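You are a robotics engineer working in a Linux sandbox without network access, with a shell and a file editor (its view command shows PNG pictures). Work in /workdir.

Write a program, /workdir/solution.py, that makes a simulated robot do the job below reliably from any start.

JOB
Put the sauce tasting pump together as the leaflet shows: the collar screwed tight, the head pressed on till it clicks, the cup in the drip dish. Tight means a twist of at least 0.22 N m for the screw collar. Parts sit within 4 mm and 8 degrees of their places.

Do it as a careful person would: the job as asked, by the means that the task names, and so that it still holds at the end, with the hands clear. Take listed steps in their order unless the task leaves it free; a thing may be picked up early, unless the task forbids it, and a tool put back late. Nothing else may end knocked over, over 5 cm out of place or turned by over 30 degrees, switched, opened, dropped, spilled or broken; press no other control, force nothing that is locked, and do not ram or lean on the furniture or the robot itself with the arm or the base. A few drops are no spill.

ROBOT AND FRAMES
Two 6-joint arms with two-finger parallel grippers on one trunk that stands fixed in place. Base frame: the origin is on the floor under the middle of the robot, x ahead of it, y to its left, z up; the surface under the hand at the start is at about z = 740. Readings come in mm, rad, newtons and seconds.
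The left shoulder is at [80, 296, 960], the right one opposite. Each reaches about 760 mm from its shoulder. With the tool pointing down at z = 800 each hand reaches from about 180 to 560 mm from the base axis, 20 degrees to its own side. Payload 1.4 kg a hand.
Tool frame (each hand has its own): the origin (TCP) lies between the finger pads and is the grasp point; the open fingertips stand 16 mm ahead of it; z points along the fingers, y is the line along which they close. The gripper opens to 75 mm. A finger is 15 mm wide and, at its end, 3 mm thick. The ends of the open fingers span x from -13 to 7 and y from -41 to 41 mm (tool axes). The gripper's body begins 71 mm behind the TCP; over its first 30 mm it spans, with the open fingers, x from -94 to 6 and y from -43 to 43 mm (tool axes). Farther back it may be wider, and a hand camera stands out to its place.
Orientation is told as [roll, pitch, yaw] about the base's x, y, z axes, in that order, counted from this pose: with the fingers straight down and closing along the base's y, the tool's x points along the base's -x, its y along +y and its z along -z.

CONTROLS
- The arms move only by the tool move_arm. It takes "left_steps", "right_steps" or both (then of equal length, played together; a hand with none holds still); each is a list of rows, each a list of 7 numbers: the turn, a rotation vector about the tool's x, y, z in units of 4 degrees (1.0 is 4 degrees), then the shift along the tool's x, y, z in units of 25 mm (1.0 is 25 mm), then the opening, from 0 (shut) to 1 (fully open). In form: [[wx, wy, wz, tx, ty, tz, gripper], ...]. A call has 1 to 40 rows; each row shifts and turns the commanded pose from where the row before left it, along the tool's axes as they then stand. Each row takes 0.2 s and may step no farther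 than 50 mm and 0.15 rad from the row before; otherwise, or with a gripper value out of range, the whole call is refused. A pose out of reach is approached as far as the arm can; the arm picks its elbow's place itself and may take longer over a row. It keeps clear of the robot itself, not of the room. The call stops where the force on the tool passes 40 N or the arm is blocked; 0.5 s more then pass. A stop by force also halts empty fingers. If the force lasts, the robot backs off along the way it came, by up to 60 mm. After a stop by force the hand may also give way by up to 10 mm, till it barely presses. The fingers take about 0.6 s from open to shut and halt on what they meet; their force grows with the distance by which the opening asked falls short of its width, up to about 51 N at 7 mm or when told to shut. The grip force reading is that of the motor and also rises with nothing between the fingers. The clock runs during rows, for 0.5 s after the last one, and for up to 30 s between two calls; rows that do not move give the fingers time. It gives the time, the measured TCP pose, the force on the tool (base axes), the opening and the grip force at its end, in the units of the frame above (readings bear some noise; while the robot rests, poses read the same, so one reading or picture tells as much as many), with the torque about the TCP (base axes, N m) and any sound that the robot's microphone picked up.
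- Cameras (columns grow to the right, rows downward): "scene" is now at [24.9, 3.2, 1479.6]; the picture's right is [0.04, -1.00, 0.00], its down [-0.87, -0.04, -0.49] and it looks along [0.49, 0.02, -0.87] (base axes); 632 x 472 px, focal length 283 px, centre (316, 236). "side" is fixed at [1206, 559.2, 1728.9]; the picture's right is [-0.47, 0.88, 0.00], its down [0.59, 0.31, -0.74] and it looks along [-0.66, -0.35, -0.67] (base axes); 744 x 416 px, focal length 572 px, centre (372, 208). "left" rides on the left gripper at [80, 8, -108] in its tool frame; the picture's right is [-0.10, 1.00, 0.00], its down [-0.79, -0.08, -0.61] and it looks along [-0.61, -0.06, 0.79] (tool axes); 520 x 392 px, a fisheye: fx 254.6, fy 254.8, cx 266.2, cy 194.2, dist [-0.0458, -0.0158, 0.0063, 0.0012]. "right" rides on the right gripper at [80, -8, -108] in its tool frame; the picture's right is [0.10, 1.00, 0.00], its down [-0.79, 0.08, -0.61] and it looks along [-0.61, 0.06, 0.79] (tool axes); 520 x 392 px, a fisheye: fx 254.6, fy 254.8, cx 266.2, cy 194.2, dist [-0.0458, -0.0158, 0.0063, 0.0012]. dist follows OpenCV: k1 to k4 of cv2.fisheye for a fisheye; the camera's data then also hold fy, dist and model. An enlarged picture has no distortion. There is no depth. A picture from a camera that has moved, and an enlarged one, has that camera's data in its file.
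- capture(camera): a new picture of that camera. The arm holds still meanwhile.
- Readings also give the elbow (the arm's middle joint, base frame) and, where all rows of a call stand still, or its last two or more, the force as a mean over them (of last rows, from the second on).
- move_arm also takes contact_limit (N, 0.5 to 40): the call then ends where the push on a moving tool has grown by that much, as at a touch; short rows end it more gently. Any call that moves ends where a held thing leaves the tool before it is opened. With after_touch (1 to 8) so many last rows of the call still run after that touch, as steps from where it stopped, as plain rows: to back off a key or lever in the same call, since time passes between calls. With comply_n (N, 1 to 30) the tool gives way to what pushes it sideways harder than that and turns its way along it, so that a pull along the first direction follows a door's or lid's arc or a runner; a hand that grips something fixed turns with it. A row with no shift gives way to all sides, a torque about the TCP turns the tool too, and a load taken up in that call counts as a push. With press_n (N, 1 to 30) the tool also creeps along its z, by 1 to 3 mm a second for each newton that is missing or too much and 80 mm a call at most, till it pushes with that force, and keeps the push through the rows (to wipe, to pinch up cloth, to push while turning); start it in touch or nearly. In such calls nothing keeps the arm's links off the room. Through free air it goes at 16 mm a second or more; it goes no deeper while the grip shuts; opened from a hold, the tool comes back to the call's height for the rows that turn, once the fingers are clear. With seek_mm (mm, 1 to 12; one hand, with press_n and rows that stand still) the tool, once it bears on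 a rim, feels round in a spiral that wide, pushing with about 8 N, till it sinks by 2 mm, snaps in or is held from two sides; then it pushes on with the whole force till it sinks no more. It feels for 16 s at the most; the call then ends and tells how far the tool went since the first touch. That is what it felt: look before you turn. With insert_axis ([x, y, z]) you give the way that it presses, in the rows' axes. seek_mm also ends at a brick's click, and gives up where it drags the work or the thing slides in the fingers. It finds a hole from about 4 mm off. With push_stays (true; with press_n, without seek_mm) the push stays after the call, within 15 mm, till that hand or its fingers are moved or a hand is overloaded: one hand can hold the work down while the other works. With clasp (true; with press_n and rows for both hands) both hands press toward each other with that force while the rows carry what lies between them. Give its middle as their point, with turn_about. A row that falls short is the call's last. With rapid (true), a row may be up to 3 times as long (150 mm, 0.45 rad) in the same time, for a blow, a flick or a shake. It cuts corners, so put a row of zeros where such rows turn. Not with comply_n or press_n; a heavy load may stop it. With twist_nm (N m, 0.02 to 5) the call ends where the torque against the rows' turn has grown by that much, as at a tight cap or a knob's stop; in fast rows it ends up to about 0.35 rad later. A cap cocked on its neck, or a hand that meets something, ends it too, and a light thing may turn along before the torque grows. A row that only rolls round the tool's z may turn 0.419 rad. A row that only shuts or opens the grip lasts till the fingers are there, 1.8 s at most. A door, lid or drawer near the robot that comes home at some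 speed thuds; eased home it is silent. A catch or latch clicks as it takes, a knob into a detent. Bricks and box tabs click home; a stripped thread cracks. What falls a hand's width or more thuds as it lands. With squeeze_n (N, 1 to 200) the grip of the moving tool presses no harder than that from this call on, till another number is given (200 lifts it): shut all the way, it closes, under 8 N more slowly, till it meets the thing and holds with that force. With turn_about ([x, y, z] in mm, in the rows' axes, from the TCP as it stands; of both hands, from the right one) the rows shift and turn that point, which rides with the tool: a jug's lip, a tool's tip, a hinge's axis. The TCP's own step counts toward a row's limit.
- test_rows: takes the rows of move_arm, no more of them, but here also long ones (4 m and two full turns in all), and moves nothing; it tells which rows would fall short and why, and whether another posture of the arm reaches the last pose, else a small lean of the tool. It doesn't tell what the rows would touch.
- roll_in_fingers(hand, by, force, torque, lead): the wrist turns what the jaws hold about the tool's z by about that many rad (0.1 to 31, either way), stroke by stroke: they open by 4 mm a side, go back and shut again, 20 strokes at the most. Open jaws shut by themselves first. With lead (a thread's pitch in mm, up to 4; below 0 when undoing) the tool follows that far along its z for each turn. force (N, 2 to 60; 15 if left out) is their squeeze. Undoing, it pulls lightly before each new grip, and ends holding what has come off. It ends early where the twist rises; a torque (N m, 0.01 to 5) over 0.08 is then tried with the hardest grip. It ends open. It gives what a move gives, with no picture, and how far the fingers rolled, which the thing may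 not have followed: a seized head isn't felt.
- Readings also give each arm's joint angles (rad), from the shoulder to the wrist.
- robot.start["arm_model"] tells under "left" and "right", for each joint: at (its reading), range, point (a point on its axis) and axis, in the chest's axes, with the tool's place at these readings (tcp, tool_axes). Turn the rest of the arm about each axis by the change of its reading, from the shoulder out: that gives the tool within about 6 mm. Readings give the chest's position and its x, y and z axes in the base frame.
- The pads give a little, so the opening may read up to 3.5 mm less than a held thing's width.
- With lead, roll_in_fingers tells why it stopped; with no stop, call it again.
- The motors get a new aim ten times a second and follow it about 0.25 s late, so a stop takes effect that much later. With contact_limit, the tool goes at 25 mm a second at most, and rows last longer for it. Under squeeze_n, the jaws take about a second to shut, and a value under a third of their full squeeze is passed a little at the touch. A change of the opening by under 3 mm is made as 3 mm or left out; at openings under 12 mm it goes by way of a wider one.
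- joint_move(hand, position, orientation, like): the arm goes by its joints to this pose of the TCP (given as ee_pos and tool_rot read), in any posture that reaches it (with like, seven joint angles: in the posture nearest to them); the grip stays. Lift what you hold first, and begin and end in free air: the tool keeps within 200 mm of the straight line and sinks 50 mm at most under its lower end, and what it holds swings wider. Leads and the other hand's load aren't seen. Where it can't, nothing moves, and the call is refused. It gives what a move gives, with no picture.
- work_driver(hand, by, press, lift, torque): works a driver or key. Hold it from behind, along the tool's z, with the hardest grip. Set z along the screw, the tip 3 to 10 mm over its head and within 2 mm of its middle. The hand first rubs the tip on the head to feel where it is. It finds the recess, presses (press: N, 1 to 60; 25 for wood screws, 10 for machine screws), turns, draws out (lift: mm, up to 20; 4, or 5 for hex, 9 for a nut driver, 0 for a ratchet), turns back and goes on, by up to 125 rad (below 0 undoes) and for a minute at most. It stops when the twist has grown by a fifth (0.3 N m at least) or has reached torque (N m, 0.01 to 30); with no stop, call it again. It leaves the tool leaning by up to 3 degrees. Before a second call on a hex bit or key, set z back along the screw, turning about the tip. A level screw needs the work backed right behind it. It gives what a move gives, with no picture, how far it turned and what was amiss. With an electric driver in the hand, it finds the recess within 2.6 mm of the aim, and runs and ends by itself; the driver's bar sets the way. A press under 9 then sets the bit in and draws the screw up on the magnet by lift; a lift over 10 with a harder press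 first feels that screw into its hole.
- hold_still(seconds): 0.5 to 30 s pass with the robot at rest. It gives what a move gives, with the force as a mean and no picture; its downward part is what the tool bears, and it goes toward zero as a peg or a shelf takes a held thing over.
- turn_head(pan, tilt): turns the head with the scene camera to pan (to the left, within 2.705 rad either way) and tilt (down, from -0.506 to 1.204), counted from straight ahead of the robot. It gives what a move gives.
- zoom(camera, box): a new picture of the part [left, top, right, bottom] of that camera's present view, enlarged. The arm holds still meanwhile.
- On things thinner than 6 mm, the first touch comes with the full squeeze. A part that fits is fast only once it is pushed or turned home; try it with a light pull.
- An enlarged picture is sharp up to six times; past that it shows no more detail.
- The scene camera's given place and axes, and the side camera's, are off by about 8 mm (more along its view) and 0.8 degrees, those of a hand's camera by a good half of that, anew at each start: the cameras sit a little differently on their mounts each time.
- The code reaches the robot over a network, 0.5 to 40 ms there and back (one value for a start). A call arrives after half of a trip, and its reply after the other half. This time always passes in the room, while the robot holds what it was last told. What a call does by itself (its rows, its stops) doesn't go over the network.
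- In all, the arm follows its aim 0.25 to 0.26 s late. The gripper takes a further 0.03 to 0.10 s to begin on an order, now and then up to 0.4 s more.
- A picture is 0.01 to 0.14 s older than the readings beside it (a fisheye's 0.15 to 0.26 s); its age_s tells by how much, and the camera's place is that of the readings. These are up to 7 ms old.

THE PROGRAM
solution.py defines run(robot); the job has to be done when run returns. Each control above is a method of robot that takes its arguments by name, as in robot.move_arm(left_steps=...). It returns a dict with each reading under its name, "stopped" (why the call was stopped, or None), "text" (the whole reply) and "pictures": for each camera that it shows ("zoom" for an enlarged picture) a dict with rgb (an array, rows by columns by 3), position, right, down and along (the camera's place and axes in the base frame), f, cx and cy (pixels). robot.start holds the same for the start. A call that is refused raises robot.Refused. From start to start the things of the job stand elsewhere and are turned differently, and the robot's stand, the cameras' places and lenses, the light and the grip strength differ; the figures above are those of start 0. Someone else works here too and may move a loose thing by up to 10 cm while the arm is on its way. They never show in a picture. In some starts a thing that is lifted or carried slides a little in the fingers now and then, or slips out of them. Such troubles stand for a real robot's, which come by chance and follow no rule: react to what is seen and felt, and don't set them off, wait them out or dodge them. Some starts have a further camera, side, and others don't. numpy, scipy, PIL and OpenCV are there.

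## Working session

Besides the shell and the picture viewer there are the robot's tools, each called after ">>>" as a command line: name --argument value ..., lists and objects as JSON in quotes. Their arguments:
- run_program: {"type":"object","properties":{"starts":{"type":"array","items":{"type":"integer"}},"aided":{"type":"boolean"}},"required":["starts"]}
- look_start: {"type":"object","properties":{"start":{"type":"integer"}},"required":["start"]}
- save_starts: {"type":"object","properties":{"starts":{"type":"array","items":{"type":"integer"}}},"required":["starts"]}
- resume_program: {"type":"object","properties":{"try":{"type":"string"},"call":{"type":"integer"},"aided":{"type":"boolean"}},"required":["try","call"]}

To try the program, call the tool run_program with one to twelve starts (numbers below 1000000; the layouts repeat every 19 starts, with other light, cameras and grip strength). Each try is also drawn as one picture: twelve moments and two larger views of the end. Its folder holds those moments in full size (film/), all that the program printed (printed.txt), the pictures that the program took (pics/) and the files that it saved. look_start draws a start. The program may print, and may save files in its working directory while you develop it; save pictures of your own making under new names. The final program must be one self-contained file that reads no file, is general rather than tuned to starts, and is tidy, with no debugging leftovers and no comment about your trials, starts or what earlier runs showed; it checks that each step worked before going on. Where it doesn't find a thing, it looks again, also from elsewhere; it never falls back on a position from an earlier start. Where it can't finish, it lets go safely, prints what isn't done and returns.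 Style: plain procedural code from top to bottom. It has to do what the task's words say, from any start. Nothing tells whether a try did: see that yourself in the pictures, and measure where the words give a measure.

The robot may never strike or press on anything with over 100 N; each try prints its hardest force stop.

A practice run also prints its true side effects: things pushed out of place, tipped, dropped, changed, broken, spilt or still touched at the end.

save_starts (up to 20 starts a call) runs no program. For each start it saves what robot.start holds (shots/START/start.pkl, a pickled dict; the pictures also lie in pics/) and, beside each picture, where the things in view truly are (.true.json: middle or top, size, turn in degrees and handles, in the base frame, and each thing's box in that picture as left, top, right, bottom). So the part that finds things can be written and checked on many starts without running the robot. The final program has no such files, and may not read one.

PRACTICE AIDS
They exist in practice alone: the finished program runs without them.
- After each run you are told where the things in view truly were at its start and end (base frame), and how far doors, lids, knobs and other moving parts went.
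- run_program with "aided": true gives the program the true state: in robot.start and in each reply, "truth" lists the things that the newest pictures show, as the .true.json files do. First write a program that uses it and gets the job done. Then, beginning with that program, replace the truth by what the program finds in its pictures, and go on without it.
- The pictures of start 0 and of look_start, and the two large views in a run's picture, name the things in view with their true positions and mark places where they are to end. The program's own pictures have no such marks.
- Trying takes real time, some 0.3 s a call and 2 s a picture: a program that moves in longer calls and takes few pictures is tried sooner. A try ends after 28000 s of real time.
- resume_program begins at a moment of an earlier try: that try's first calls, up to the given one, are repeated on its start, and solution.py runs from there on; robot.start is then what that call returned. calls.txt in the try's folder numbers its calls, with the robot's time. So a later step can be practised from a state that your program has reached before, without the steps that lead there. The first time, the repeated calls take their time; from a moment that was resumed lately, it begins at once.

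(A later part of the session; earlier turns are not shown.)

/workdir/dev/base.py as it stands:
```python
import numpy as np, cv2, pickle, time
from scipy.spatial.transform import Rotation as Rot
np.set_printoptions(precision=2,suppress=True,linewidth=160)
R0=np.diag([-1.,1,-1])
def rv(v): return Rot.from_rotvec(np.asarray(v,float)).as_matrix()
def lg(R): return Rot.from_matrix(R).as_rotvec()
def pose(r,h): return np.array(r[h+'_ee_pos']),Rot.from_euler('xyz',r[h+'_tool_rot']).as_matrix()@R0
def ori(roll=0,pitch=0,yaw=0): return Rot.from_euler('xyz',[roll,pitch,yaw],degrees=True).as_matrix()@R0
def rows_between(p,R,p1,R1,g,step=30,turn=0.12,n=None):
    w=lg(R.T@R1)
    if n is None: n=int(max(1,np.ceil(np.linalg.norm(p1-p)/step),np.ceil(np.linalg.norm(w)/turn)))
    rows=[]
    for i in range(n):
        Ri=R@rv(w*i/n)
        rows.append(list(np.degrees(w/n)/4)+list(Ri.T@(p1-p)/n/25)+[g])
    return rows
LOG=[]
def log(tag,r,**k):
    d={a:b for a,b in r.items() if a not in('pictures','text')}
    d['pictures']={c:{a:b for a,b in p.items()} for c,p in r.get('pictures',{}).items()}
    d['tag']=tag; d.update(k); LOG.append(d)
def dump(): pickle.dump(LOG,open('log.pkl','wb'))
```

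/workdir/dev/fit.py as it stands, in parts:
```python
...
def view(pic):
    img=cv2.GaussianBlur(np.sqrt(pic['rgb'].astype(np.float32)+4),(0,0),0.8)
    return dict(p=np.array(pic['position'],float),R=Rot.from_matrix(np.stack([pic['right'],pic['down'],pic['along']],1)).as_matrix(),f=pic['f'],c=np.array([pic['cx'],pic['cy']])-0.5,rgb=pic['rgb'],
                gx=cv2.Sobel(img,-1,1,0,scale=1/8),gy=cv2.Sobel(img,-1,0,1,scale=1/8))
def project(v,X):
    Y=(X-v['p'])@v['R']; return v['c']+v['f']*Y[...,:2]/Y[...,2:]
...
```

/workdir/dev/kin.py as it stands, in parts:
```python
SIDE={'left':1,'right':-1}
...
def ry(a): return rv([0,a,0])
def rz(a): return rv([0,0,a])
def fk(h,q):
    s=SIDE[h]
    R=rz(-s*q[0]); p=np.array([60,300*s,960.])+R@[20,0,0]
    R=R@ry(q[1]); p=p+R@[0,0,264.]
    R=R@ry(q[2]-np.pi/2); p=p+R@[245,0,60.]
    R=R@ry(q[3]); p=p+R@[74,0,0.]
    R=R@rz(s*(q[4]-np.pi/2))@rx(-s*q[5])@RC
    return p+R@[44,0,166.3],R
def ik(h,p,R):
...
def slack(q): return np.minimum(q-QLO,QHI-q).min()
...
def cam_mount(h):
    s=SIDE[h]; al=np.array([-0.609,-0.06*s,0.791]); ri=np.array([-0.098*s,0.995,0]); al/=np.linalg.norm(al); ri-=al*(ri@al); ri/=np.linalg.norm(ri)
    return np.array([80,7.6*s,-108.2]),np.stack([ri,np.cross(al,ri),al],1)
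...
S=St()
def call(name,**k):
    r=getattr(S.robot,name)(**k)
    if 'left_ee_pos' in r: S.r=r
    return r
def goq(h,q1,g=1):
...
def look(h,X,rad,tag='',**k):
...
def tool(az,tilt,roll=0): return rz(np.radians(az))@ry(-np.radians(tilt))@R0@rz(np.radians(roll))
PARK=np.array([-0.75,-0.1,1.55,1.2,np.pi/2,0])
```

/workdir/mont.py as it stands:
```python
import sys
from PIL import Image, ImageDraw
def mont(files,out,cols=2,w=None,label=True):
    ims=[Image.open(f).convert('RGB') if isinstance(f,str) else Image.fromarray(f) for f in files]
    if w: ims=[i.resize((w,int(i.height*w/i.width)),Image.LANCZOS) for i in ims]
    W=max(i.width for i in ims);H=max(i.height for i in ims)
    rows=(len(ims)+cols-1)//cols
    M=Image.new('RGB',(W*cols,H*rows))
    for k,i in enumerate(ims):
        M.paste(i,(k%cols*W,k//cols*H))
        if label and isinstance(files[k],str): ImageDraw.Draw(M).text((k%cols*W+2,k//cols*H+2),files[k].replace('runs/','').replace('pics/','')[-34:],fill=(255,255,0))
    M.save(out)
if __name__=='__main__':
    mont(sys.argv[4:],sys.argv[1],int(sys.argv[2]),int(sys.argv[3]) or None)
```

View /workdir/m.png

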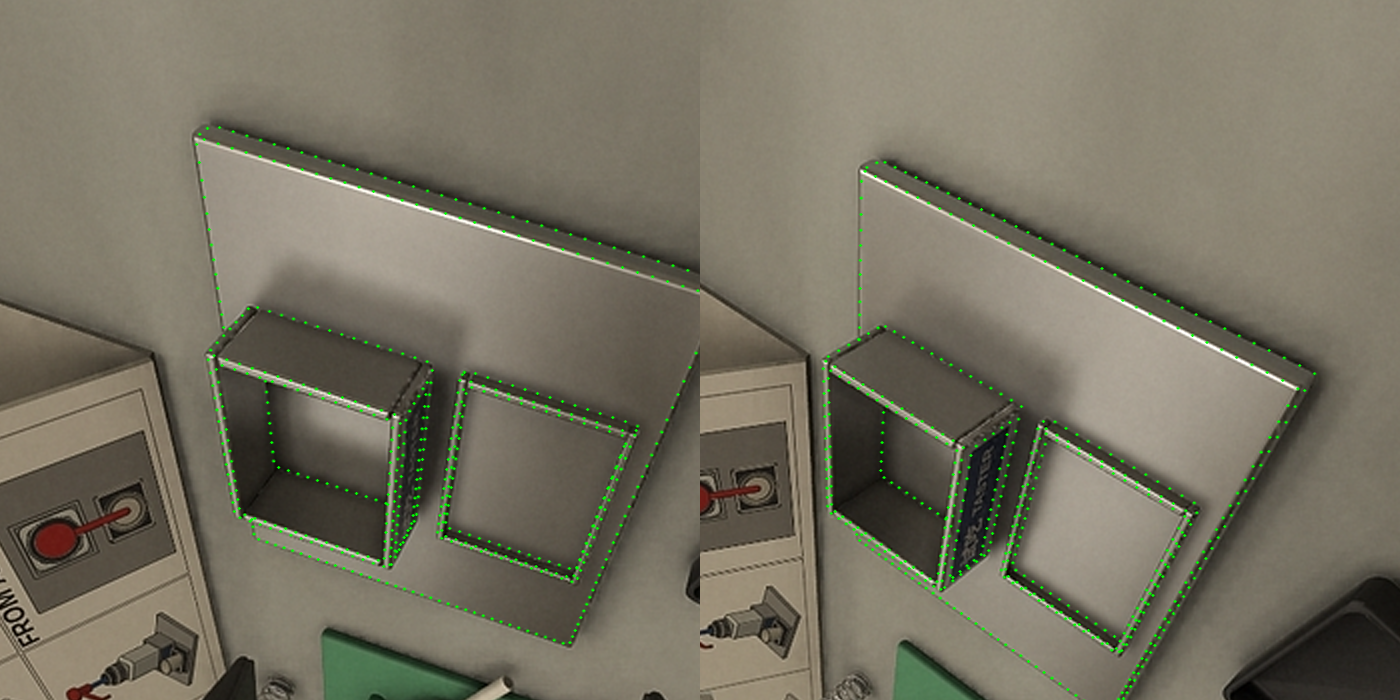

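```bash
cd /workdir; cat > dev/errmodel.py <<'E'
exec(open('/workdir/dev/lib.py').read())
from scipy.optimize import least_squares
def chain(h,q):
    s=SIDE[h]; out=[]
    R=rz(-s*q[0]); p=np.array([60,300*s,960.]); out.append((p,np.array([0,0,-s])));p=p+R@[20,0,0]; out.append((p,R[:,1]))
    R=R@ry(q[1]); p=p+R@[0,0,264.]; out.append((p,R[:,1]))
    R=R@ry(q[2]-np.pi/2); p=p+R@[245,0,60.]; out.append((p,R[:,1]))
    R=R@ry(q[3]); p=p+R@[74,0,0.]; out.append((p,s*R[:,2]))
    R=R@rz(s*(q[4]-np.pi/2)); out.append((p,-s*R[:,0]))
    return out
def torques(h,q):
    c=chain(h,q); p,R=fk(h,q)
    ms=[(1,(c[1][0]+c[2][0])/2,1.2),(2,(c[2][0]+c[3][0])/2,1.0),(3,c[4][0],.4),(4,c[4][0]+R[:,2]*30,.35),(5,p+R@[-35,0,-85],.6)]
    return np.array([sum(np.cross(m-c[j][0],[0,0,-9.81e-3*k])@c[j][1] for i,m,k in ms if i>=j) for j in range(6)])
def load(f):
    D={}
    for run,h,st,pic,o,x,q,Cv in pickle.load(open(f,'rb')):
        if h=='scene': continue
        v=view(pic); Q=rv(x[:3]); po=v['p']+Q@(o+x[3:]-v['p'])
        p,R=pose(st,h)
        D.setdefault((run,h),[]).append(dict(q=ik(h,p,R),Rt=Q.T@v['R'],pt=o+Q.T@(v['p']-po),o=o,qual=q,st=st,v=(v['p'],v['R'])))
    return D
if __name__=='__main__':
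  D=load('cal2.pkl')
  for (run,h),L in D.items():
    cp,cR=cam_mount(h)
    for l,l0 in zip(L,[L[0]]+L): l['tau']=torques(h,l['q']); l['dir']=np.sign(l['q']-l0['q'])
    print(run,h,'tau range',np.min([l['tau'] for l in L],0),np.max([l['tau'] for l in L],0))
    for use in ('o','oc','ocs','ocsd'):
        sg=np.r_[[.05]*6,[.008]*3,[4]*3,[.01 if 'c' in use else 1e-9]*6,[.01 if 's' in use else 1e-9]*6,[.01 if 'd' in use else 1e-9]*6]
        def res(z):
            x=z*sg; out=[]
            for l in L:
                p,R=fk(h,l['q']+x[:6]+x[12:18]*l['tau']+x[18:24]*np.tanh(l['tau']/.03)+x[24:30]*l['dir']); pc=p+R@(cp+x[9:12]); Rc=R@rv(x[6:9])@cR
                out.append(np.r_[np.degrees(lg(Rc@l['Rt'].T))/.2,(Rc.T@(l['o']-pc)-l['Rt'].T@(l['o']-l['pt']))/.5])
            return np.r_[np.ravel(out),z]
        r=least_squares(res,np.zeros(30),loss='soft_l1',f_scale=2); e=r.fun[:-30].reshape(-1,6)*([.2]*3+[.5]*3); x=r.x*sg
        print(' ',use,'rms',e.std(0),'off',np.degrees(x[:6]),'cam',np.degrees(x[6:9]),x[9:12])
        if len(use)>1: print('      c',np.degrees(x[12:18]),'s',np.degrees(x[18:24]),'d',np.degrees(x[24:]))
E
python3 dev/errmodel.py
```

```text
005_start0 right tau range [ 0.    6.21  4.63  0.08 -0.24 -0.03] [ 0.   11.3   5.16  1.09  0.26  0.03]
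  o rms [0.28 0.75 0.2  0.99 1.38 1.32] off [ 0.26 -0.05  0.72 -1.21  0.7  -0.15] cam [ 0.37 -0.02 -0.  ] [-3.91  0.23 -1.73]
  oc rms [0.31 0.74 0.21 0.71 1.05 1.13] off [ 0.3  -1.25  1.6  -1.45  0.76 -0.12] cam [0.32 0.01 0.  ] [-4.16  0.1  -1.33]
      c [-0.    0.11 -0.12  0.18 -0.26  0.  ] s [ 0.  0. -0.  0. -0.  0.] d [-0.  0. -0.  0.  0. -0.]
  ocs rms [0.31 0.73 0.2  0.69 1.07 1.04] off [ 0.3  -1.11  1.48 -1.35  0.77 -0.1 ] cam [0.32 0.01 0.  ] [-4.15  0.11 -1.62]
      c [ 0.    0.1  -0.11  0.13  0.37 -0.03] s [-0.   -0.04  0.06 -0.1  -0.13  0.05] d [-0. -0.  0.  0.  0. -0.]
  ocsd rms [0.31 0.73 0.19 0.53 1.03 1.11] off [ 0.32 -1.04  0.98 -1.36  0.77 -0.1 ] cam [ 0.31 -0.01  0.  ] [-4.21  0.02 -2.11]
      c [-0.    0.1  -0.01  0.11  0.32 -0.03] s [ 0.   -0.04  0.04 -0.09 -0.08  0.02] d [-0.06 -0.01  0.01  0.03 -0.01 -0.09]
005_start0 left tau range [ 0.    6.74  4.51 -0.07 -0.28 -0.02] [ 0.   10.56  4.99  0.63  0.23  0.02]
  o rms [0.45 0.68 0.19 1.28 1.32 2.73] off [-0.99  1.37 -1.37  2.72  0.15  0.8 ] cam [0.05 0.31 0.02] [-0.09 -1.37 -3.22]
  oc rms [0.47 0.64 0.18 0.84 1.31 2.65] off [-1.05  2.14 -2.84  3.23  0.06  0.74] cam [0.04 0.19 0.02] [ 0.63 -1.4  -1.94]
      c [ 0.   -0.05  0.13  0.76 -0.49  0.06] s [-0. -0.  0.  0. -0. -0.] d [ 0.  0.  0.  0.  0. -0.]
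  ocs rms [0.48 0.64 0.18 0.8  1.29 2.65] off [-1.06  2.21 -2.51  3.1   0.03  0.73] cam [0.03 0.18 0.02] [ 0.6  -1.38 -2.5 ]
      c [ 0.   -0.06  0.09  0.57 -0.22  0.  ] s [-0.    0.08 -0.09  0.1  -0.08  0.1 ] d [ 0.  0.  0.  0.  0. -0.]
  ocsd rms [0.47 0.62 0.19 0.5  1.01 2.67] off [-1.06  2.18 -3.08  3.12  0.04  0.75] cam [0.05 0.16 0.02] [ 0.61 -1.42 -2.98]
      c [-0.   -0.05  0.21  0.47 -0.58  0.  ] s [-0.    0.08 -0.11  0.06 -0.    0.05] d [-0.12  0.02  0.07 -0.01 -0.04 -0.04]
005_start14 right tau range [ 0.    4.35  4.51 -0.06 -0.23 -0.03] [ 0.   11.12  4.97  1.13  0.28  0.03]
  o rms [0.55 0.42 0.33 2.04 2.3  1.96] off [-1.4   2.17 -2.25  3.85 -0.89 -3.39] cam [-0.11  0.56 -0.04] [-4.27 -0.9  -2.09]
  oc rms [0.67 0.5  0.33 1.06 1.18 1.75] off [-1.56  4.26 -6.76  4.36 -1.1  -3.53] cam [ 0.04  0.43 -0.07] [-3.83 -0.02 -3.73]
      c [ 0.   -0.15  0.73  0.04 -1.74 -0.09] s [-0. -0.  0.  0.  0. -0.] d [-0. -0.  0. -0.  0.  0.]
  ocs rms [0.68 0.49 0.32 0.99 1.15 1.78] off [-1.56  4.15 -6.33  4.32 -1.12 -3.53] cam [ 0.04  0.45 -0.07] [-3.86 -0.02 -3.76]
      c [ 0.   -0.16  0.68  0.   -2.31 -0.01] s [-0.    0.14 -0.17  0.02  0.07 -0.15] d [ 0.  0.  0. -0.  0.  0.]
  ocsd rms [0.67 0.5  0.3  0.89 0.99 1.88] off [-1.47  4.1  -6.77  4.34 -1.08 -3.45] cam [ 0.04  0.42 -0.06] [-3.62 -0.23 -3.8 ]
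      c [ 0.   -0.14  0.77  0.09 -2.08 -0.01] s [ 0.    0.13 -0.18 -0.02  0.07 -0.24] d [-0.1  -0.02  0.04  0.05 -0.01 -0.1 ]
005_start14 left tau range [ 0.    6.97  4.64  0.09 -0.18 -0.02] [ 0.   11.36  5.17  0.9   0.23  0.03]
  o rms [0.69 0.87 0.49 3.15 4.37 3.2 ] off [-1.66  2.63 -2.42  5.1   0.65 -0.48] cam [ 0.1   0.86 -0.01] [-3.41  0.46 -4.06]
  oc rms [0.74 0.79 0.49 2.81 3.71 3.11] off [-1.75  5.65 -4.36  6.11  0.51 -0.53] cam [0.05 0.57 0.  ] [-1.75  0.31 -4.19]
      c [ 0.   -0.2   0.01  0.55 -1.31  0.06] s [0. 0. 0. 0. 0. 0.] d [0. 0. 0. 0. 0. 0.]
  ocs rms [0.73 0.78 0.49 2.8  3.71 3.09] off [-1.75  5.5  -4.25  5.96  0.51 -0.53] cam [0.05 0.57 0.  ] [-1.74  0.3  -4.18]
      c [-0.   -0.2   0.01  0.56 -1.17 -0.01] s [-0.    0.16 -0.14  0.16 -0.02  0.14] d [0. 0. 0. 0. 0. 0.]
  ocsd rms [0.76 0.77 0.45 2.3  3.6  3.26] off [-1.78  5.37 -4.63  5.88  0.53 -0.53] cam [ 0.07  0.55 -0.  ] [-2.25  0.42 -3.72]
      c [-0.   -0.19  0.09  0.91 -0.8  -0.01] s [-0.    0.16 -0.15  0.16 -0.06 -0.21] d [-0.1   0.08  0.08  0.06  0.07 -0.09]
```

```bash
cd /workdir; cat > t.py <<'E'
__name__='x'
exec(open('dev/errmodel.py').read())
D=load('cal2.pkl')
for (run,h),L in list(D.items())[:2]:
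    cp,cR=cam_mount(h)
    sg=np.r_[[.05]*6,[.008]*3,[4]*3]
    def res(z):
        x=z*sg; out=[]
        for l in L:
            p,R=fk(h,l['q']+x[:6]); pc=p+R@(cp+x[9:12]); Rc=R@rv(x[6:9])@cR
            out.append(np.r_[np.degrees(lg(Rc@l['Rt'].T))/.2,(Rc.T@(l['o']-pc)-l['Rt'].T@(l['o']-l['pt']))/.5])
        return np.r_[np.ravel(out),z]
    r=least_squares(res,np.zeros(12),loss='cauchy',f_scale=2);x=r.x*sg
    print(run,h,np.degrees(x[:9]),x[9:])
    for l,l0 in zip(L,[L[0]]+L):
        R=l['Rt']@cR.T@rv(x[6:9]).T; p=l['pt']-R@(cp+x[9:12])
        p0,R0_=fk(h,l['q']+x[:6])
        print(round(l['qual'],2),'dq',np.degrees(ik(h,p,R)-l['q']-x[:6]),'dp',p-p0,'dR',np.degrees(lg(R0_.T@R)),'tau',torques(h,l['q'])[3:5],''.join('+' if a>0 else '-' for a in l['q']-l0['q']))
E
python3 t.py
```

```text
005_start0 right [ 0.29 -0.07  0.8  -1.29  0.75 -0.11  0.36 -0.01 -0.  ] [-3.98  0.12 -1.98]
0.76 dq [ 0.25  0.3  -0.94  0.93  0.3   0.06] dp [-0.03  1.49  1.81] dR [-0.13  0.33 -0.13] tau [0.67 0.04] ------
0.76 dq [ 0.46  0.13 -0.26  0.26  0.69  0.44] dp [-1.1   1.1   0.35] dR [-0.    0.56  0.03] tau [0.52 0.01] +-+++-
0.78 dq [ 0.31  0.32 -0.55  0.38  0.38  0.29] dp [-0.67  1.51  0.16] dR [ 0.03  0.33 -0.  ] tau [ 0.45 -0.01] ++-+++
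0.8 dq [ 0.39  0.27 -0.45  0.32  0.28  0.16] dp [-1.39  2.08  0.  ] dR [ 0.03  0.24 -0.19] tau [0.41 0.04] -+-+-+
0.78 dq [-0.14  1.07 -1.99  1.57 -0.17 -0.18] dp [1.76 0.58 0.41] dR [-0.35  0.56 -0.02] tau [0.51 0.01] +++-++
0.75 dq [ 0.12  0.22 -0.33  0.28  0.2   0.09] dp [-0.12  0.5  -0.21] dR [ 0.15  0.17 -0.03] tau [ 0.61 -0.02] +-+-++
0.75 dq [ 0.06  0.48 -1.14  1.23  0.15 -0.03] dp [0.36 0.57 1.31] dR [ 0.21  0.48 -0.29] tau [ 0.69 -0.17] +-+-++
0.82 dq [ 0.16 -0.28  0.32 -0.25  0.01 -0.12] dp [-1.16  0.57  0.66] dR [-0.19 -0.11 -0.26] tau [0.73 0.05] ---+-+
0.78 dq [ 0.24 -0.63  0.98 -1.05  0.24  0.19] dp [-1.3   0.85  0.51] dR [-0.24 -0.53 -0.26] tau [0.73 0.22] -++---
0.76 dq [ 0.   -0.19 -0.1   0.25  0.08 -0.17] dp [ 0.07 -0.39  1.4 ] dR [ 0.08 -0.04 -0.17] tau [0.87 0.06] +-+-+-
0.83 dq [ 0.19 -0.31  0.17  0.04  0.42  0.16] dp [-0.7  -0.28  1.11] dR [-0.08 -0.33  0.01] tau [ 0.8  -0.04] ++-+++
0.83 dq [ 0.3  -0.65  1.03 -0.65  0.29  0.32] dp [-2.18  0.35  0.18] dR [-0.27 -0.24  0.06] tau [0.41 0.02] -+-+-+
0.83 dq [ 0.3  -0.43  0.74 -0.57  0.45  0.26] dp [-1.34  0.53 -0.04] dR [-0.3  -0.34 -0.  ] tau [0.52 0.02] +++--+
0.86 dq [ 0.17 -0.23  0.41 -0.25  0.15  0.29] dp [-0.9   0.75 -0.03] dR [-0.02 -0.12  0.13] tau [0.34 0.09] -+-+--
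0.86 dq [ 0.1  -0.1   0.52 -0.36  0.29  0.34] dp [-0.3  -0.15 -1.53] dR [ 0.14 -0.22  0.23] tau [ 0.36 -0.1 ] +-+-+-
0.82 dq [ 0.05 -0.3   0.8  -0.7   0.18  0.12] dp [-0.04 -0.04 -1.02] dR [-0.07 -0.26  0.09] tau [ 0.44 -0.01] -++---
0.84 dq [ 0.04 -0.81  1.86 -1.13  0.17  0.23] dp [-0.57 -0.73 -1.46] dR [ 0.02 -0.18  0.22] tau [ 0.21 -0.12] ++-+++
0.81 dq [ 0.16  0.8  -0.87  0.43  0.31  0.4 ] dp [-0.2  1.  -2.8] dR [ 0.37 -0.05  0.11] tau [ 0.28 -0.2 ] ++--+-
0.84 dq [ 0.29 -0.32  0.97 -0.46  0.28  0.49] dp [-1.91  0.33 -1.52] dR [ 0.11 -0.23  0.14] tau [ 0.08 -0.22] --++++
0.86 dq [-0.05  0.82 -1.14  0.84  0.02  0.24] dp [ 0.53  0.32 -1.46] dR [0.05 0.48 0.05] tau [ 0.28 -0.24] +-+---
0.78 dq [ 0.2   0.16 -0.2   0.04  0.06  0.03] dp [-0.57  1.48 -0.4 ] dR [-0.01  0.06 -0.15] tau [0.33 0.18] ---+--
0.64 dq [ 0.29 -1.37  2.32 -2.14  0.45  0.7 ] dp [-2.7   0.41  0.02] dR [ 0.76 -0.56 -0.13] tau [0.52 0.26] --+---
0.69 dq [ 0.02 -0.07  1.02 -1.22 -0.14  0.29] dp [-0.21  0.55 -3.82] dR [ 0.27 -0.11  0.2 ] tau [0.28 0.1 ] ++-++-
0.7 dq [-1.56  5.08 -8.59  5.94 -2.56 -0.51] dp [ 9.09 -0.28 -4.59] dR [-1.32 -2.88  1.32] tau [0.33 0.02] ++-++-
0.76 dq [ 1.7  -0.93  0.53 -0.37  2.43  0.92] dp [-4.41  4.44  3.23] dR [-0.27  1.43 -0.67] tau [0.87 0.17] --+--+
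0.71 dq [ 0.09 -0.06 -0.99  1.42  0.14 -0.44] dp [0.76 1.06 3.23] dR [-0.23  0.28 -0.58] tau [ 1.09 -0.1 ] +-+-++
005_start0 left [-0.98  1.57 -1.72  3.    0.13  0.81  0.12  0.22  0.01] [ 0.26 -1.1  -2.78]
0.83 dq [ 0.13  1.07 -2.1   1.44  0.13  0.24] dp [ 1.67 -1.62  1.16] dR [-0.39 -0.12 -0.06] tau [ 0.08 -0.02] ------
0.85 dq [-0.16  0.58 -1.2   0.86  0.03  0.08] dp [1.76 0.39 1.15] dR [-0.27 -0.05 -0.19] tau [ 0.03 -0.06] +-++++
0.83 dq [ 0.22  0.7  -1.24  0.97  0.17  0.13] dp [ 0.17 -1.53  0.4 ] dR [-0.41 -0.09  0.15] tau [ 0.22 -0.03] --+---
0.83 dq [-0.24  0.06 -0.02  0.04 -0.14 -0.18] dp [ 0.65  1.35 -0.35] dR [-0.02  0.14 -0.04] tau [ 0.4  -0.02] +-+---
0.84 dq [ 0.02  0.32 -0.45  0.39 -0.11 -0.07] dp [ 0.   -0.45 -0.13] dR [-0.15  0.24  0.09] tau [0.3  0.04] --++-+
0.83 dq [-0.28 -0.22  0.56 -0.32 -0.3  -0.26] dp [-0.58  1.8  -1.06] dR [ 0.02  0.24 -0.01] tau [ 0.44 -0.06] +-+-++
0.85 dq [ 0.21  0.74 -1.18  1.02 -0.06  0.16] dp [ 0.1  -2.07 -0.26] dR [-0.58  0.02  0.09] tau [0.48 0.01] -+---+
0.79 dq [ 0.55  1.21 -2.81  1.58  0.54  0.69] dp [ 2.08 -3.9   2.14] dR [ 0.03 -0.59 -0.14] tau [-0.07  0.08] -+-+--
0.73 dq [-0.03 -0.32  0.76 -0.82  0.34 -0.06] dp [ 1.38  0.27 -0.58] dR [ 0.23 -0.38 -0.18] tau [-0.03 -0.28] ++--+-
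0.83 dq [-0.16  0.47 -1.05  0.49 -0.28 -0.25] dp [ 1.7  -0.33  0.92] dR [0.27 0.   0.09] tau [ 0.18 -0.05] --+---
0.82 dq [-0.22  0.16 -0.48  0.19 -0.1  -0.11] dp [1.61 0.75 0.82] dR [ 0.04 -0.13 -0.12] tau [ 0.21 -0.06] +-+---
0.79 dq [-0.29  0.55 -1.18  0.74 -0.06 -0.19] dp [2.23 1.07 0.89] dR [ 0.11  0.06 -0.1 ] tau [ 0.13 -0.06] ++++--
0.6 dq [ 1.17 -4.8   7.04 -4.56  1.93  1.44] dp [-7.29  0.38  5.3 ] dR [-2.94  0.2  -0.14] tau [ 0.06 -0.  ] ---+--
0.69 dq [-0.04 -0.04 -0.04  0.16 -0.05 -0.15] dp [-0.19  0.41  0.45] dR [0.09 0.01 0.1 ] tau [0.15 0.01] --+--+
0.71 dq [-0.3  -0.25  0.34 -0.27 -0.19 -0.16] dp [0.89 1.57 0.24] dR [ 0.02 -0.24 -0.14] tau [ 0.23 -0.02] ++--++
0.73 dq [ 0.17 -0.24  0.34 -0.25  0.12 -0.02] dp [-0.66 -0.67  0.3 ] dR [-0.15 -0.1   0.19] tau [0.27 0.  ] --+--+
0.74 dq [ 0.09  0.82 -1.31  1.03 -0.06 -0.09] dp [ 0.63 -1.26 -0.08] dR [0.08 0.54 0.17] tau [0.42 0.  ] --+-++
0.79 dq [-0.41 -0.46  0.72 -0.68 -0.4  -0.57] dp [ 1.45  1.93 -0.  ] dR [ 0.33 -0.31  0.08] tau [ 0.26 -0.15] ++-++-
0.82 dq [-0.57 -0.57  0.88 -0.92 -0.33 -0.81] dp [2.64 3.08 0.05] dR [ 0.2  -0.32  0.04] tau [ 0.22 -0.26] +++++-
0.71 dq [-0.27  0.07  0.02 -0.04 -0.52 -0.52] dp [ 0.63  0.58 -0.91] dR [ 0.38 -0.28  0.26] tau [ 0.4 -0.1] --+---
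0.64 dq [ 0.91 -1.08  0.78 -0.03  1.45  0.62] dp [-3.83 -0.53  4.91] dR [-0.78  1.11  0.28] tau [ 0.29 -0.05] -+-+--
0.77 dq [-0.2   0.61 -1.28  0.77 -0.25 -0.04] dp [ 1.63 -0.03  0.68] dR [ 0.11 -0.23 -0.16] tau [ 0.14 -0.03] -+-+--
0.63 dq [ 0.04  1.42 -2.22  1.59 -0.16  0.19] dp [ 1.97 -1.48 -0.43] dR [ 0.71 -0.17 -0.52] tau [0.14 0.23] --+---
0.7 dq [ 0.08  0.49 -0.59  0.61  0.08 -0.1 ] dp [ 0.16 -0.35 -0.82] dR [0.39 0.32 0.02] tau [0.63 0.12] +-+-++
0.62 dq [ 0.81 -0.6  -1.76  3.45  1.21 -0.26] dp [-3.93 -1.01  8.04] dR [-1.2   1.    0.58] tau [0.63 0.2 ] --+--+
0.65 dq [ 0.66 -1.1  -0.56  1.9   1.45  0.32] dp [-3.77  0.04  7.31] dR [-1.29  0.24  0.17] tau [0.52 0.21] ++-+--
```

```bash
cd /workdir; cat > dev/e3.py <<'E'
def run(robot):
    S.robot=robot; S.r=robot.start
    for h in SIDE: goq(h,PARK)
    T={t['name']:t for t in call('capture',camera='scene')['truth']+robot.start['truth']}
    st=np.array(T['pump stand']['centre'])-[0,0,5]
    c=robot.start['pictures']['scene']
    h='right'
    for X,R in (([380,-60,1000.],None),):
        X=np.array(X); d=X-c['position']; d/=np.linalg.norm(d)
        for ax in (1,0):
            best=None
            for a in np.radians(np.arange(0,360,5)):
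              for sg in(1,-1):
                u=np.cross(d,[0,1,0]);u/=np.linalg.norm(u); z=rv(d*a)@u
                R=np.stack([np.cross(sg*d,z),sg*d,z],1) if ax==1 else np.stack([sg*d,np.cross(z,sg*d),z],1)
                q=ik(h,X,R)
                if best is None or slack(q)>best[0]: best=slack(q),q
            print(best); goq(h,best[1],0.5); call('hold_still',seconds=.5)
            p,R=pose(S.r,h); look('scene',p+R@[0,0,-100],170,'grip'); look('scene',p+R@[0,0,-20],65,'grip')
    goq(h,PARK)
    rng=np.random.default_rng(1)
    lf=T['pump leaflet']['centre']
    for h,names in (('right',['pump stand','square pump jar','drip dish','tasting cup','screw collar']),('left',['pump stand','pump barrel','pump head','pump piston','pump spring','valve ball','drying board'])):
      for name in names:
        cp,cR=cam_mount(h); X=np.array(T[name]['centre']); rad=max(T[name]['size'])*.62+14
        if name=='pump stand': rad=125
        for el in ((80,60,50,70,65) if name=='pump stand' else (85,50,25)):
          for k in range(4000):
            R=tool(rng.uniform(-100,100),rng.uniform(-20,70),rng.uniform(-110,110))
            d=rng.uniform(170,230+k/30)+(60 if rad>100 else 0); v=np.array([0,-0.42 if rad>50 else -.25,1]); v/=np.linalg.norm(v)
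            w=R@cR@v
            if abs(np.degrees(np.arcsin(-w[2]))-el)>5+k/200: continue
            p=X-w*d-R@cp; q=ik(h,p,R)
            pts=p+np.array([[0,0,16],[-94,43,-71],[-94,-43,-71],[100,0,-110],[-44,0,-200],[-94,0,-240]])@R.T
            if slack(q)>0.1 and pts[:,2].min()>(860 if h=='right' else 830) and (pts[:,0].max()<lf[0]-110 or pts[:,1].max()<-30) and pts[:,0].min()>220 and np.abs(pts[:,1]).max()<600: break
          else: print('none',name,el); continue
          goq(h,q); call('hold_still',seconds=0.5)
          look(h,X,rad,name,truth=T[name])
      look(h,pose(S.r,h)[0],55,'fingers')
      goq(h,PARK)
    dump()
E
cat dev/base.py dev/kin.py dev/e3.py > solution.py
```

```text
(no output)
```

>>> run_program --starts '[1000000]'

```text
refused: 1 to 12 whole numbers below 1000000
```

>>> run_program --starts '[4,18]' --aided true

```text
start 4: the program ran to its end; ended at 198 s after 136 calls; force stops 0; side effects: none; picture: runs/006_start4/film.png
truly, at the start (base frame, mm): square pump jar middle [392.0, -282.0, 792.0], turned -96.0 degrees; pump barrel middle [456.0, 363.0, 753.0], turned -52.0 degrees; valve ball middle [312.0, 212.0, 754.0], turned -180.0 degrees; pump spring middle [299.0, -50.0, 758.0], turned -125.0 degrees; pump piston middle [351.0, 282.0, 773.0], turned -75.0 degrees; drip dish middle [533.0, -527.0, 748.0], turned -105.0 degrees; tasting cup middle [392.0, -476.0, 758.0], turned 7.0 degrees; screw collar middle [304.0, -111.0, 754.0], turned -90.0 degrees; pump head middle [343.0, 96.0, 764.0], turned 63.0 degrees; drying board middle [385.0, 123.0, 767.0], turned -91.0 degrees; pump stand middle [458.0, -100.0, 760.0], turned -90.0 degrees; pump leaflet middle [662.0, 113.0, 873.0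], turned -91.0 degrees
truly, at the end (base frame, mm): square pump jar middle [402.0, -236.0, 792.0], turned -130.0 degrees; pump barrel middle [456.0, 363.0, 753.0], turned -52.0 degrees; valve ball middle [312.0, 212.0, 754.0], turned -180.0 degrees; pump spring middle [299.0, -50.0, 758.0], turned -125.0 degrees; pump piston middle [351.0, 282.0, 773.0], turned -75.0 degrees; drip dish middle [533.0, -527.0, 748.0], turned -105.0 degrees; tasting cup middle [392.0, -476.0, 758.0], turned 7.0 degrees; screw collar middle [304.0, -111.0, 754.0], turned -90.0 degrees; pump head middle [343.0, 96.0, 764.0], turned 63.0 degrees
(np.float64(0.31899636619598315), array([ 0.21,  0.3 ,  2.41, -1.22,  0.41,  1.  ]))
(np.float64(0.37061895861885763), array([ 0.28,  0.06,  2.55, -0.99,  0.41, -0.69]))

start 18: the program crashed; ended at 156 s after 116 calls; force stops 0; side effects: none; picture: runs/006_start18/film.png
truly, at the start (base frame, mm): square pump jar middle [407.0, -136.0, 792.0], turned 163.0 degrees; pump barrel middle [342.0, 504.0, 753.0], turned 46.0 degrees; pump spring middle [326.0, 186.0, 758.0], turned -97.0 degrees; pump piston middle [406.0, 271.0, 781.0], turned -44.0 degrees; drip dish middle [597.0, -138.0, 748.0], turned -172.0 degrees; tasting cup middle [282.0, -71.0, 758.0], turned -96.0 degrees; screw collar middle [469.0, -249.0, 754.0], turned -18.0 degrees; pump head middle [249.0, 81.0, 756.0], turned 40.0 degrees; drying board middle [384.0, 342.0, 767.0], turned -87.0 degrees; pump stand middle [408.0, 50.0, 760.0], turned -90.0 degrees; pump leaflet middle [599.0, 189.0, 873.0], turned -90.0 degrees
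truly, at the end (base frame, mm): square pump jar middle [368.0, -114.0, 792.0], turned 139.0 degrees; pump barrel middle [342.0, 504.0, 753.0], turned 46.0 degrees; pump spring middle [326.0, 186.0, 758.0], turned -97.0 degrees; pump piston middle [397.0, 218.0, 753.0], turned 1.0 degrees; drip dish middle [597.0, -138.0, 748.0], turned -172.0 degrees; tasting cup middle [282.0, -71.0, 758.0], turned -96.0 degrees; screw collar middle [469.0, -249.0, 754.0], turned -18.0 degrees; pump head middle [249.0, 81.0, 756.0], turned 40.0 degrees; drying board middle [384.0, 342.0, 767.0], turned -87.0 degrees; pump stand middle [408.0, 50.0, 760.0], turned -90.0 degrees; pump leaflet middle [599.0, 189.0, 873.0], turned -90.0 degrees
(np.float64(0.40929837891480625), array([ 0.22,  0.23,  2.41, -1.05,  0.44,  0.9 ]))
(np.float64(0.4357278635308828), array([ 0.32,  0.02,  2.62, -1.05,  0.54, -0.67]))
Traceback (most recent call last):
  File "solution.py", line 120, in run
    cp,cR=cam_mount(h); X=np.array(T[name]['centre']); rad=max(T[name]['size'])*.62+14
                                   ~^^^^^^
KeyError: 'valve ball'
```

```bash
cd /workdir; cat > t.py <<'E'
exec(open('dev/lib.py').read())
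L=pickle.load(open('runs/006_start4/log.pkl','rb'))
ims=[]
for k,l in enumerate([l for l in L if l['tag']=='grip']):
    v=view(l['pictures']['zoom']);p,R=pose(l['state'],'right');im=v['rgb'].copy()
    im=(255*(im/255.)**.6).astype(np.uint8)
    st=50 if k%2==0 else 10; ax=0 if k<2 else 1
    for a in range(-150,151,st):
        for z in range(-300,51,st):
            X=np.array([a,0,z]) if ax==0 else np.array([0,a,z])
            u=project(v,p+R@X); cv2.circle(im,(int(u[0]),int(u[1])),3 if a==0 and z==0 else 1,(255,0,0) if a%50==0 and z%50==0 else (0,255,0),-1)
    ims.append(im)
mont(ims,'m.png',2)
P=[l['pictures']['zoom']['rgb'] for l in L if l['tag'] not in('grip','pump stand','fingers')]
mont([(255*(p/255.)**.8).astype(np.uint8) for p in P[:12]],'m2.png',4,400);mont(P[12:27],'m3.png',5,380)
E
python3 t.py
```

```text
(no output)
```

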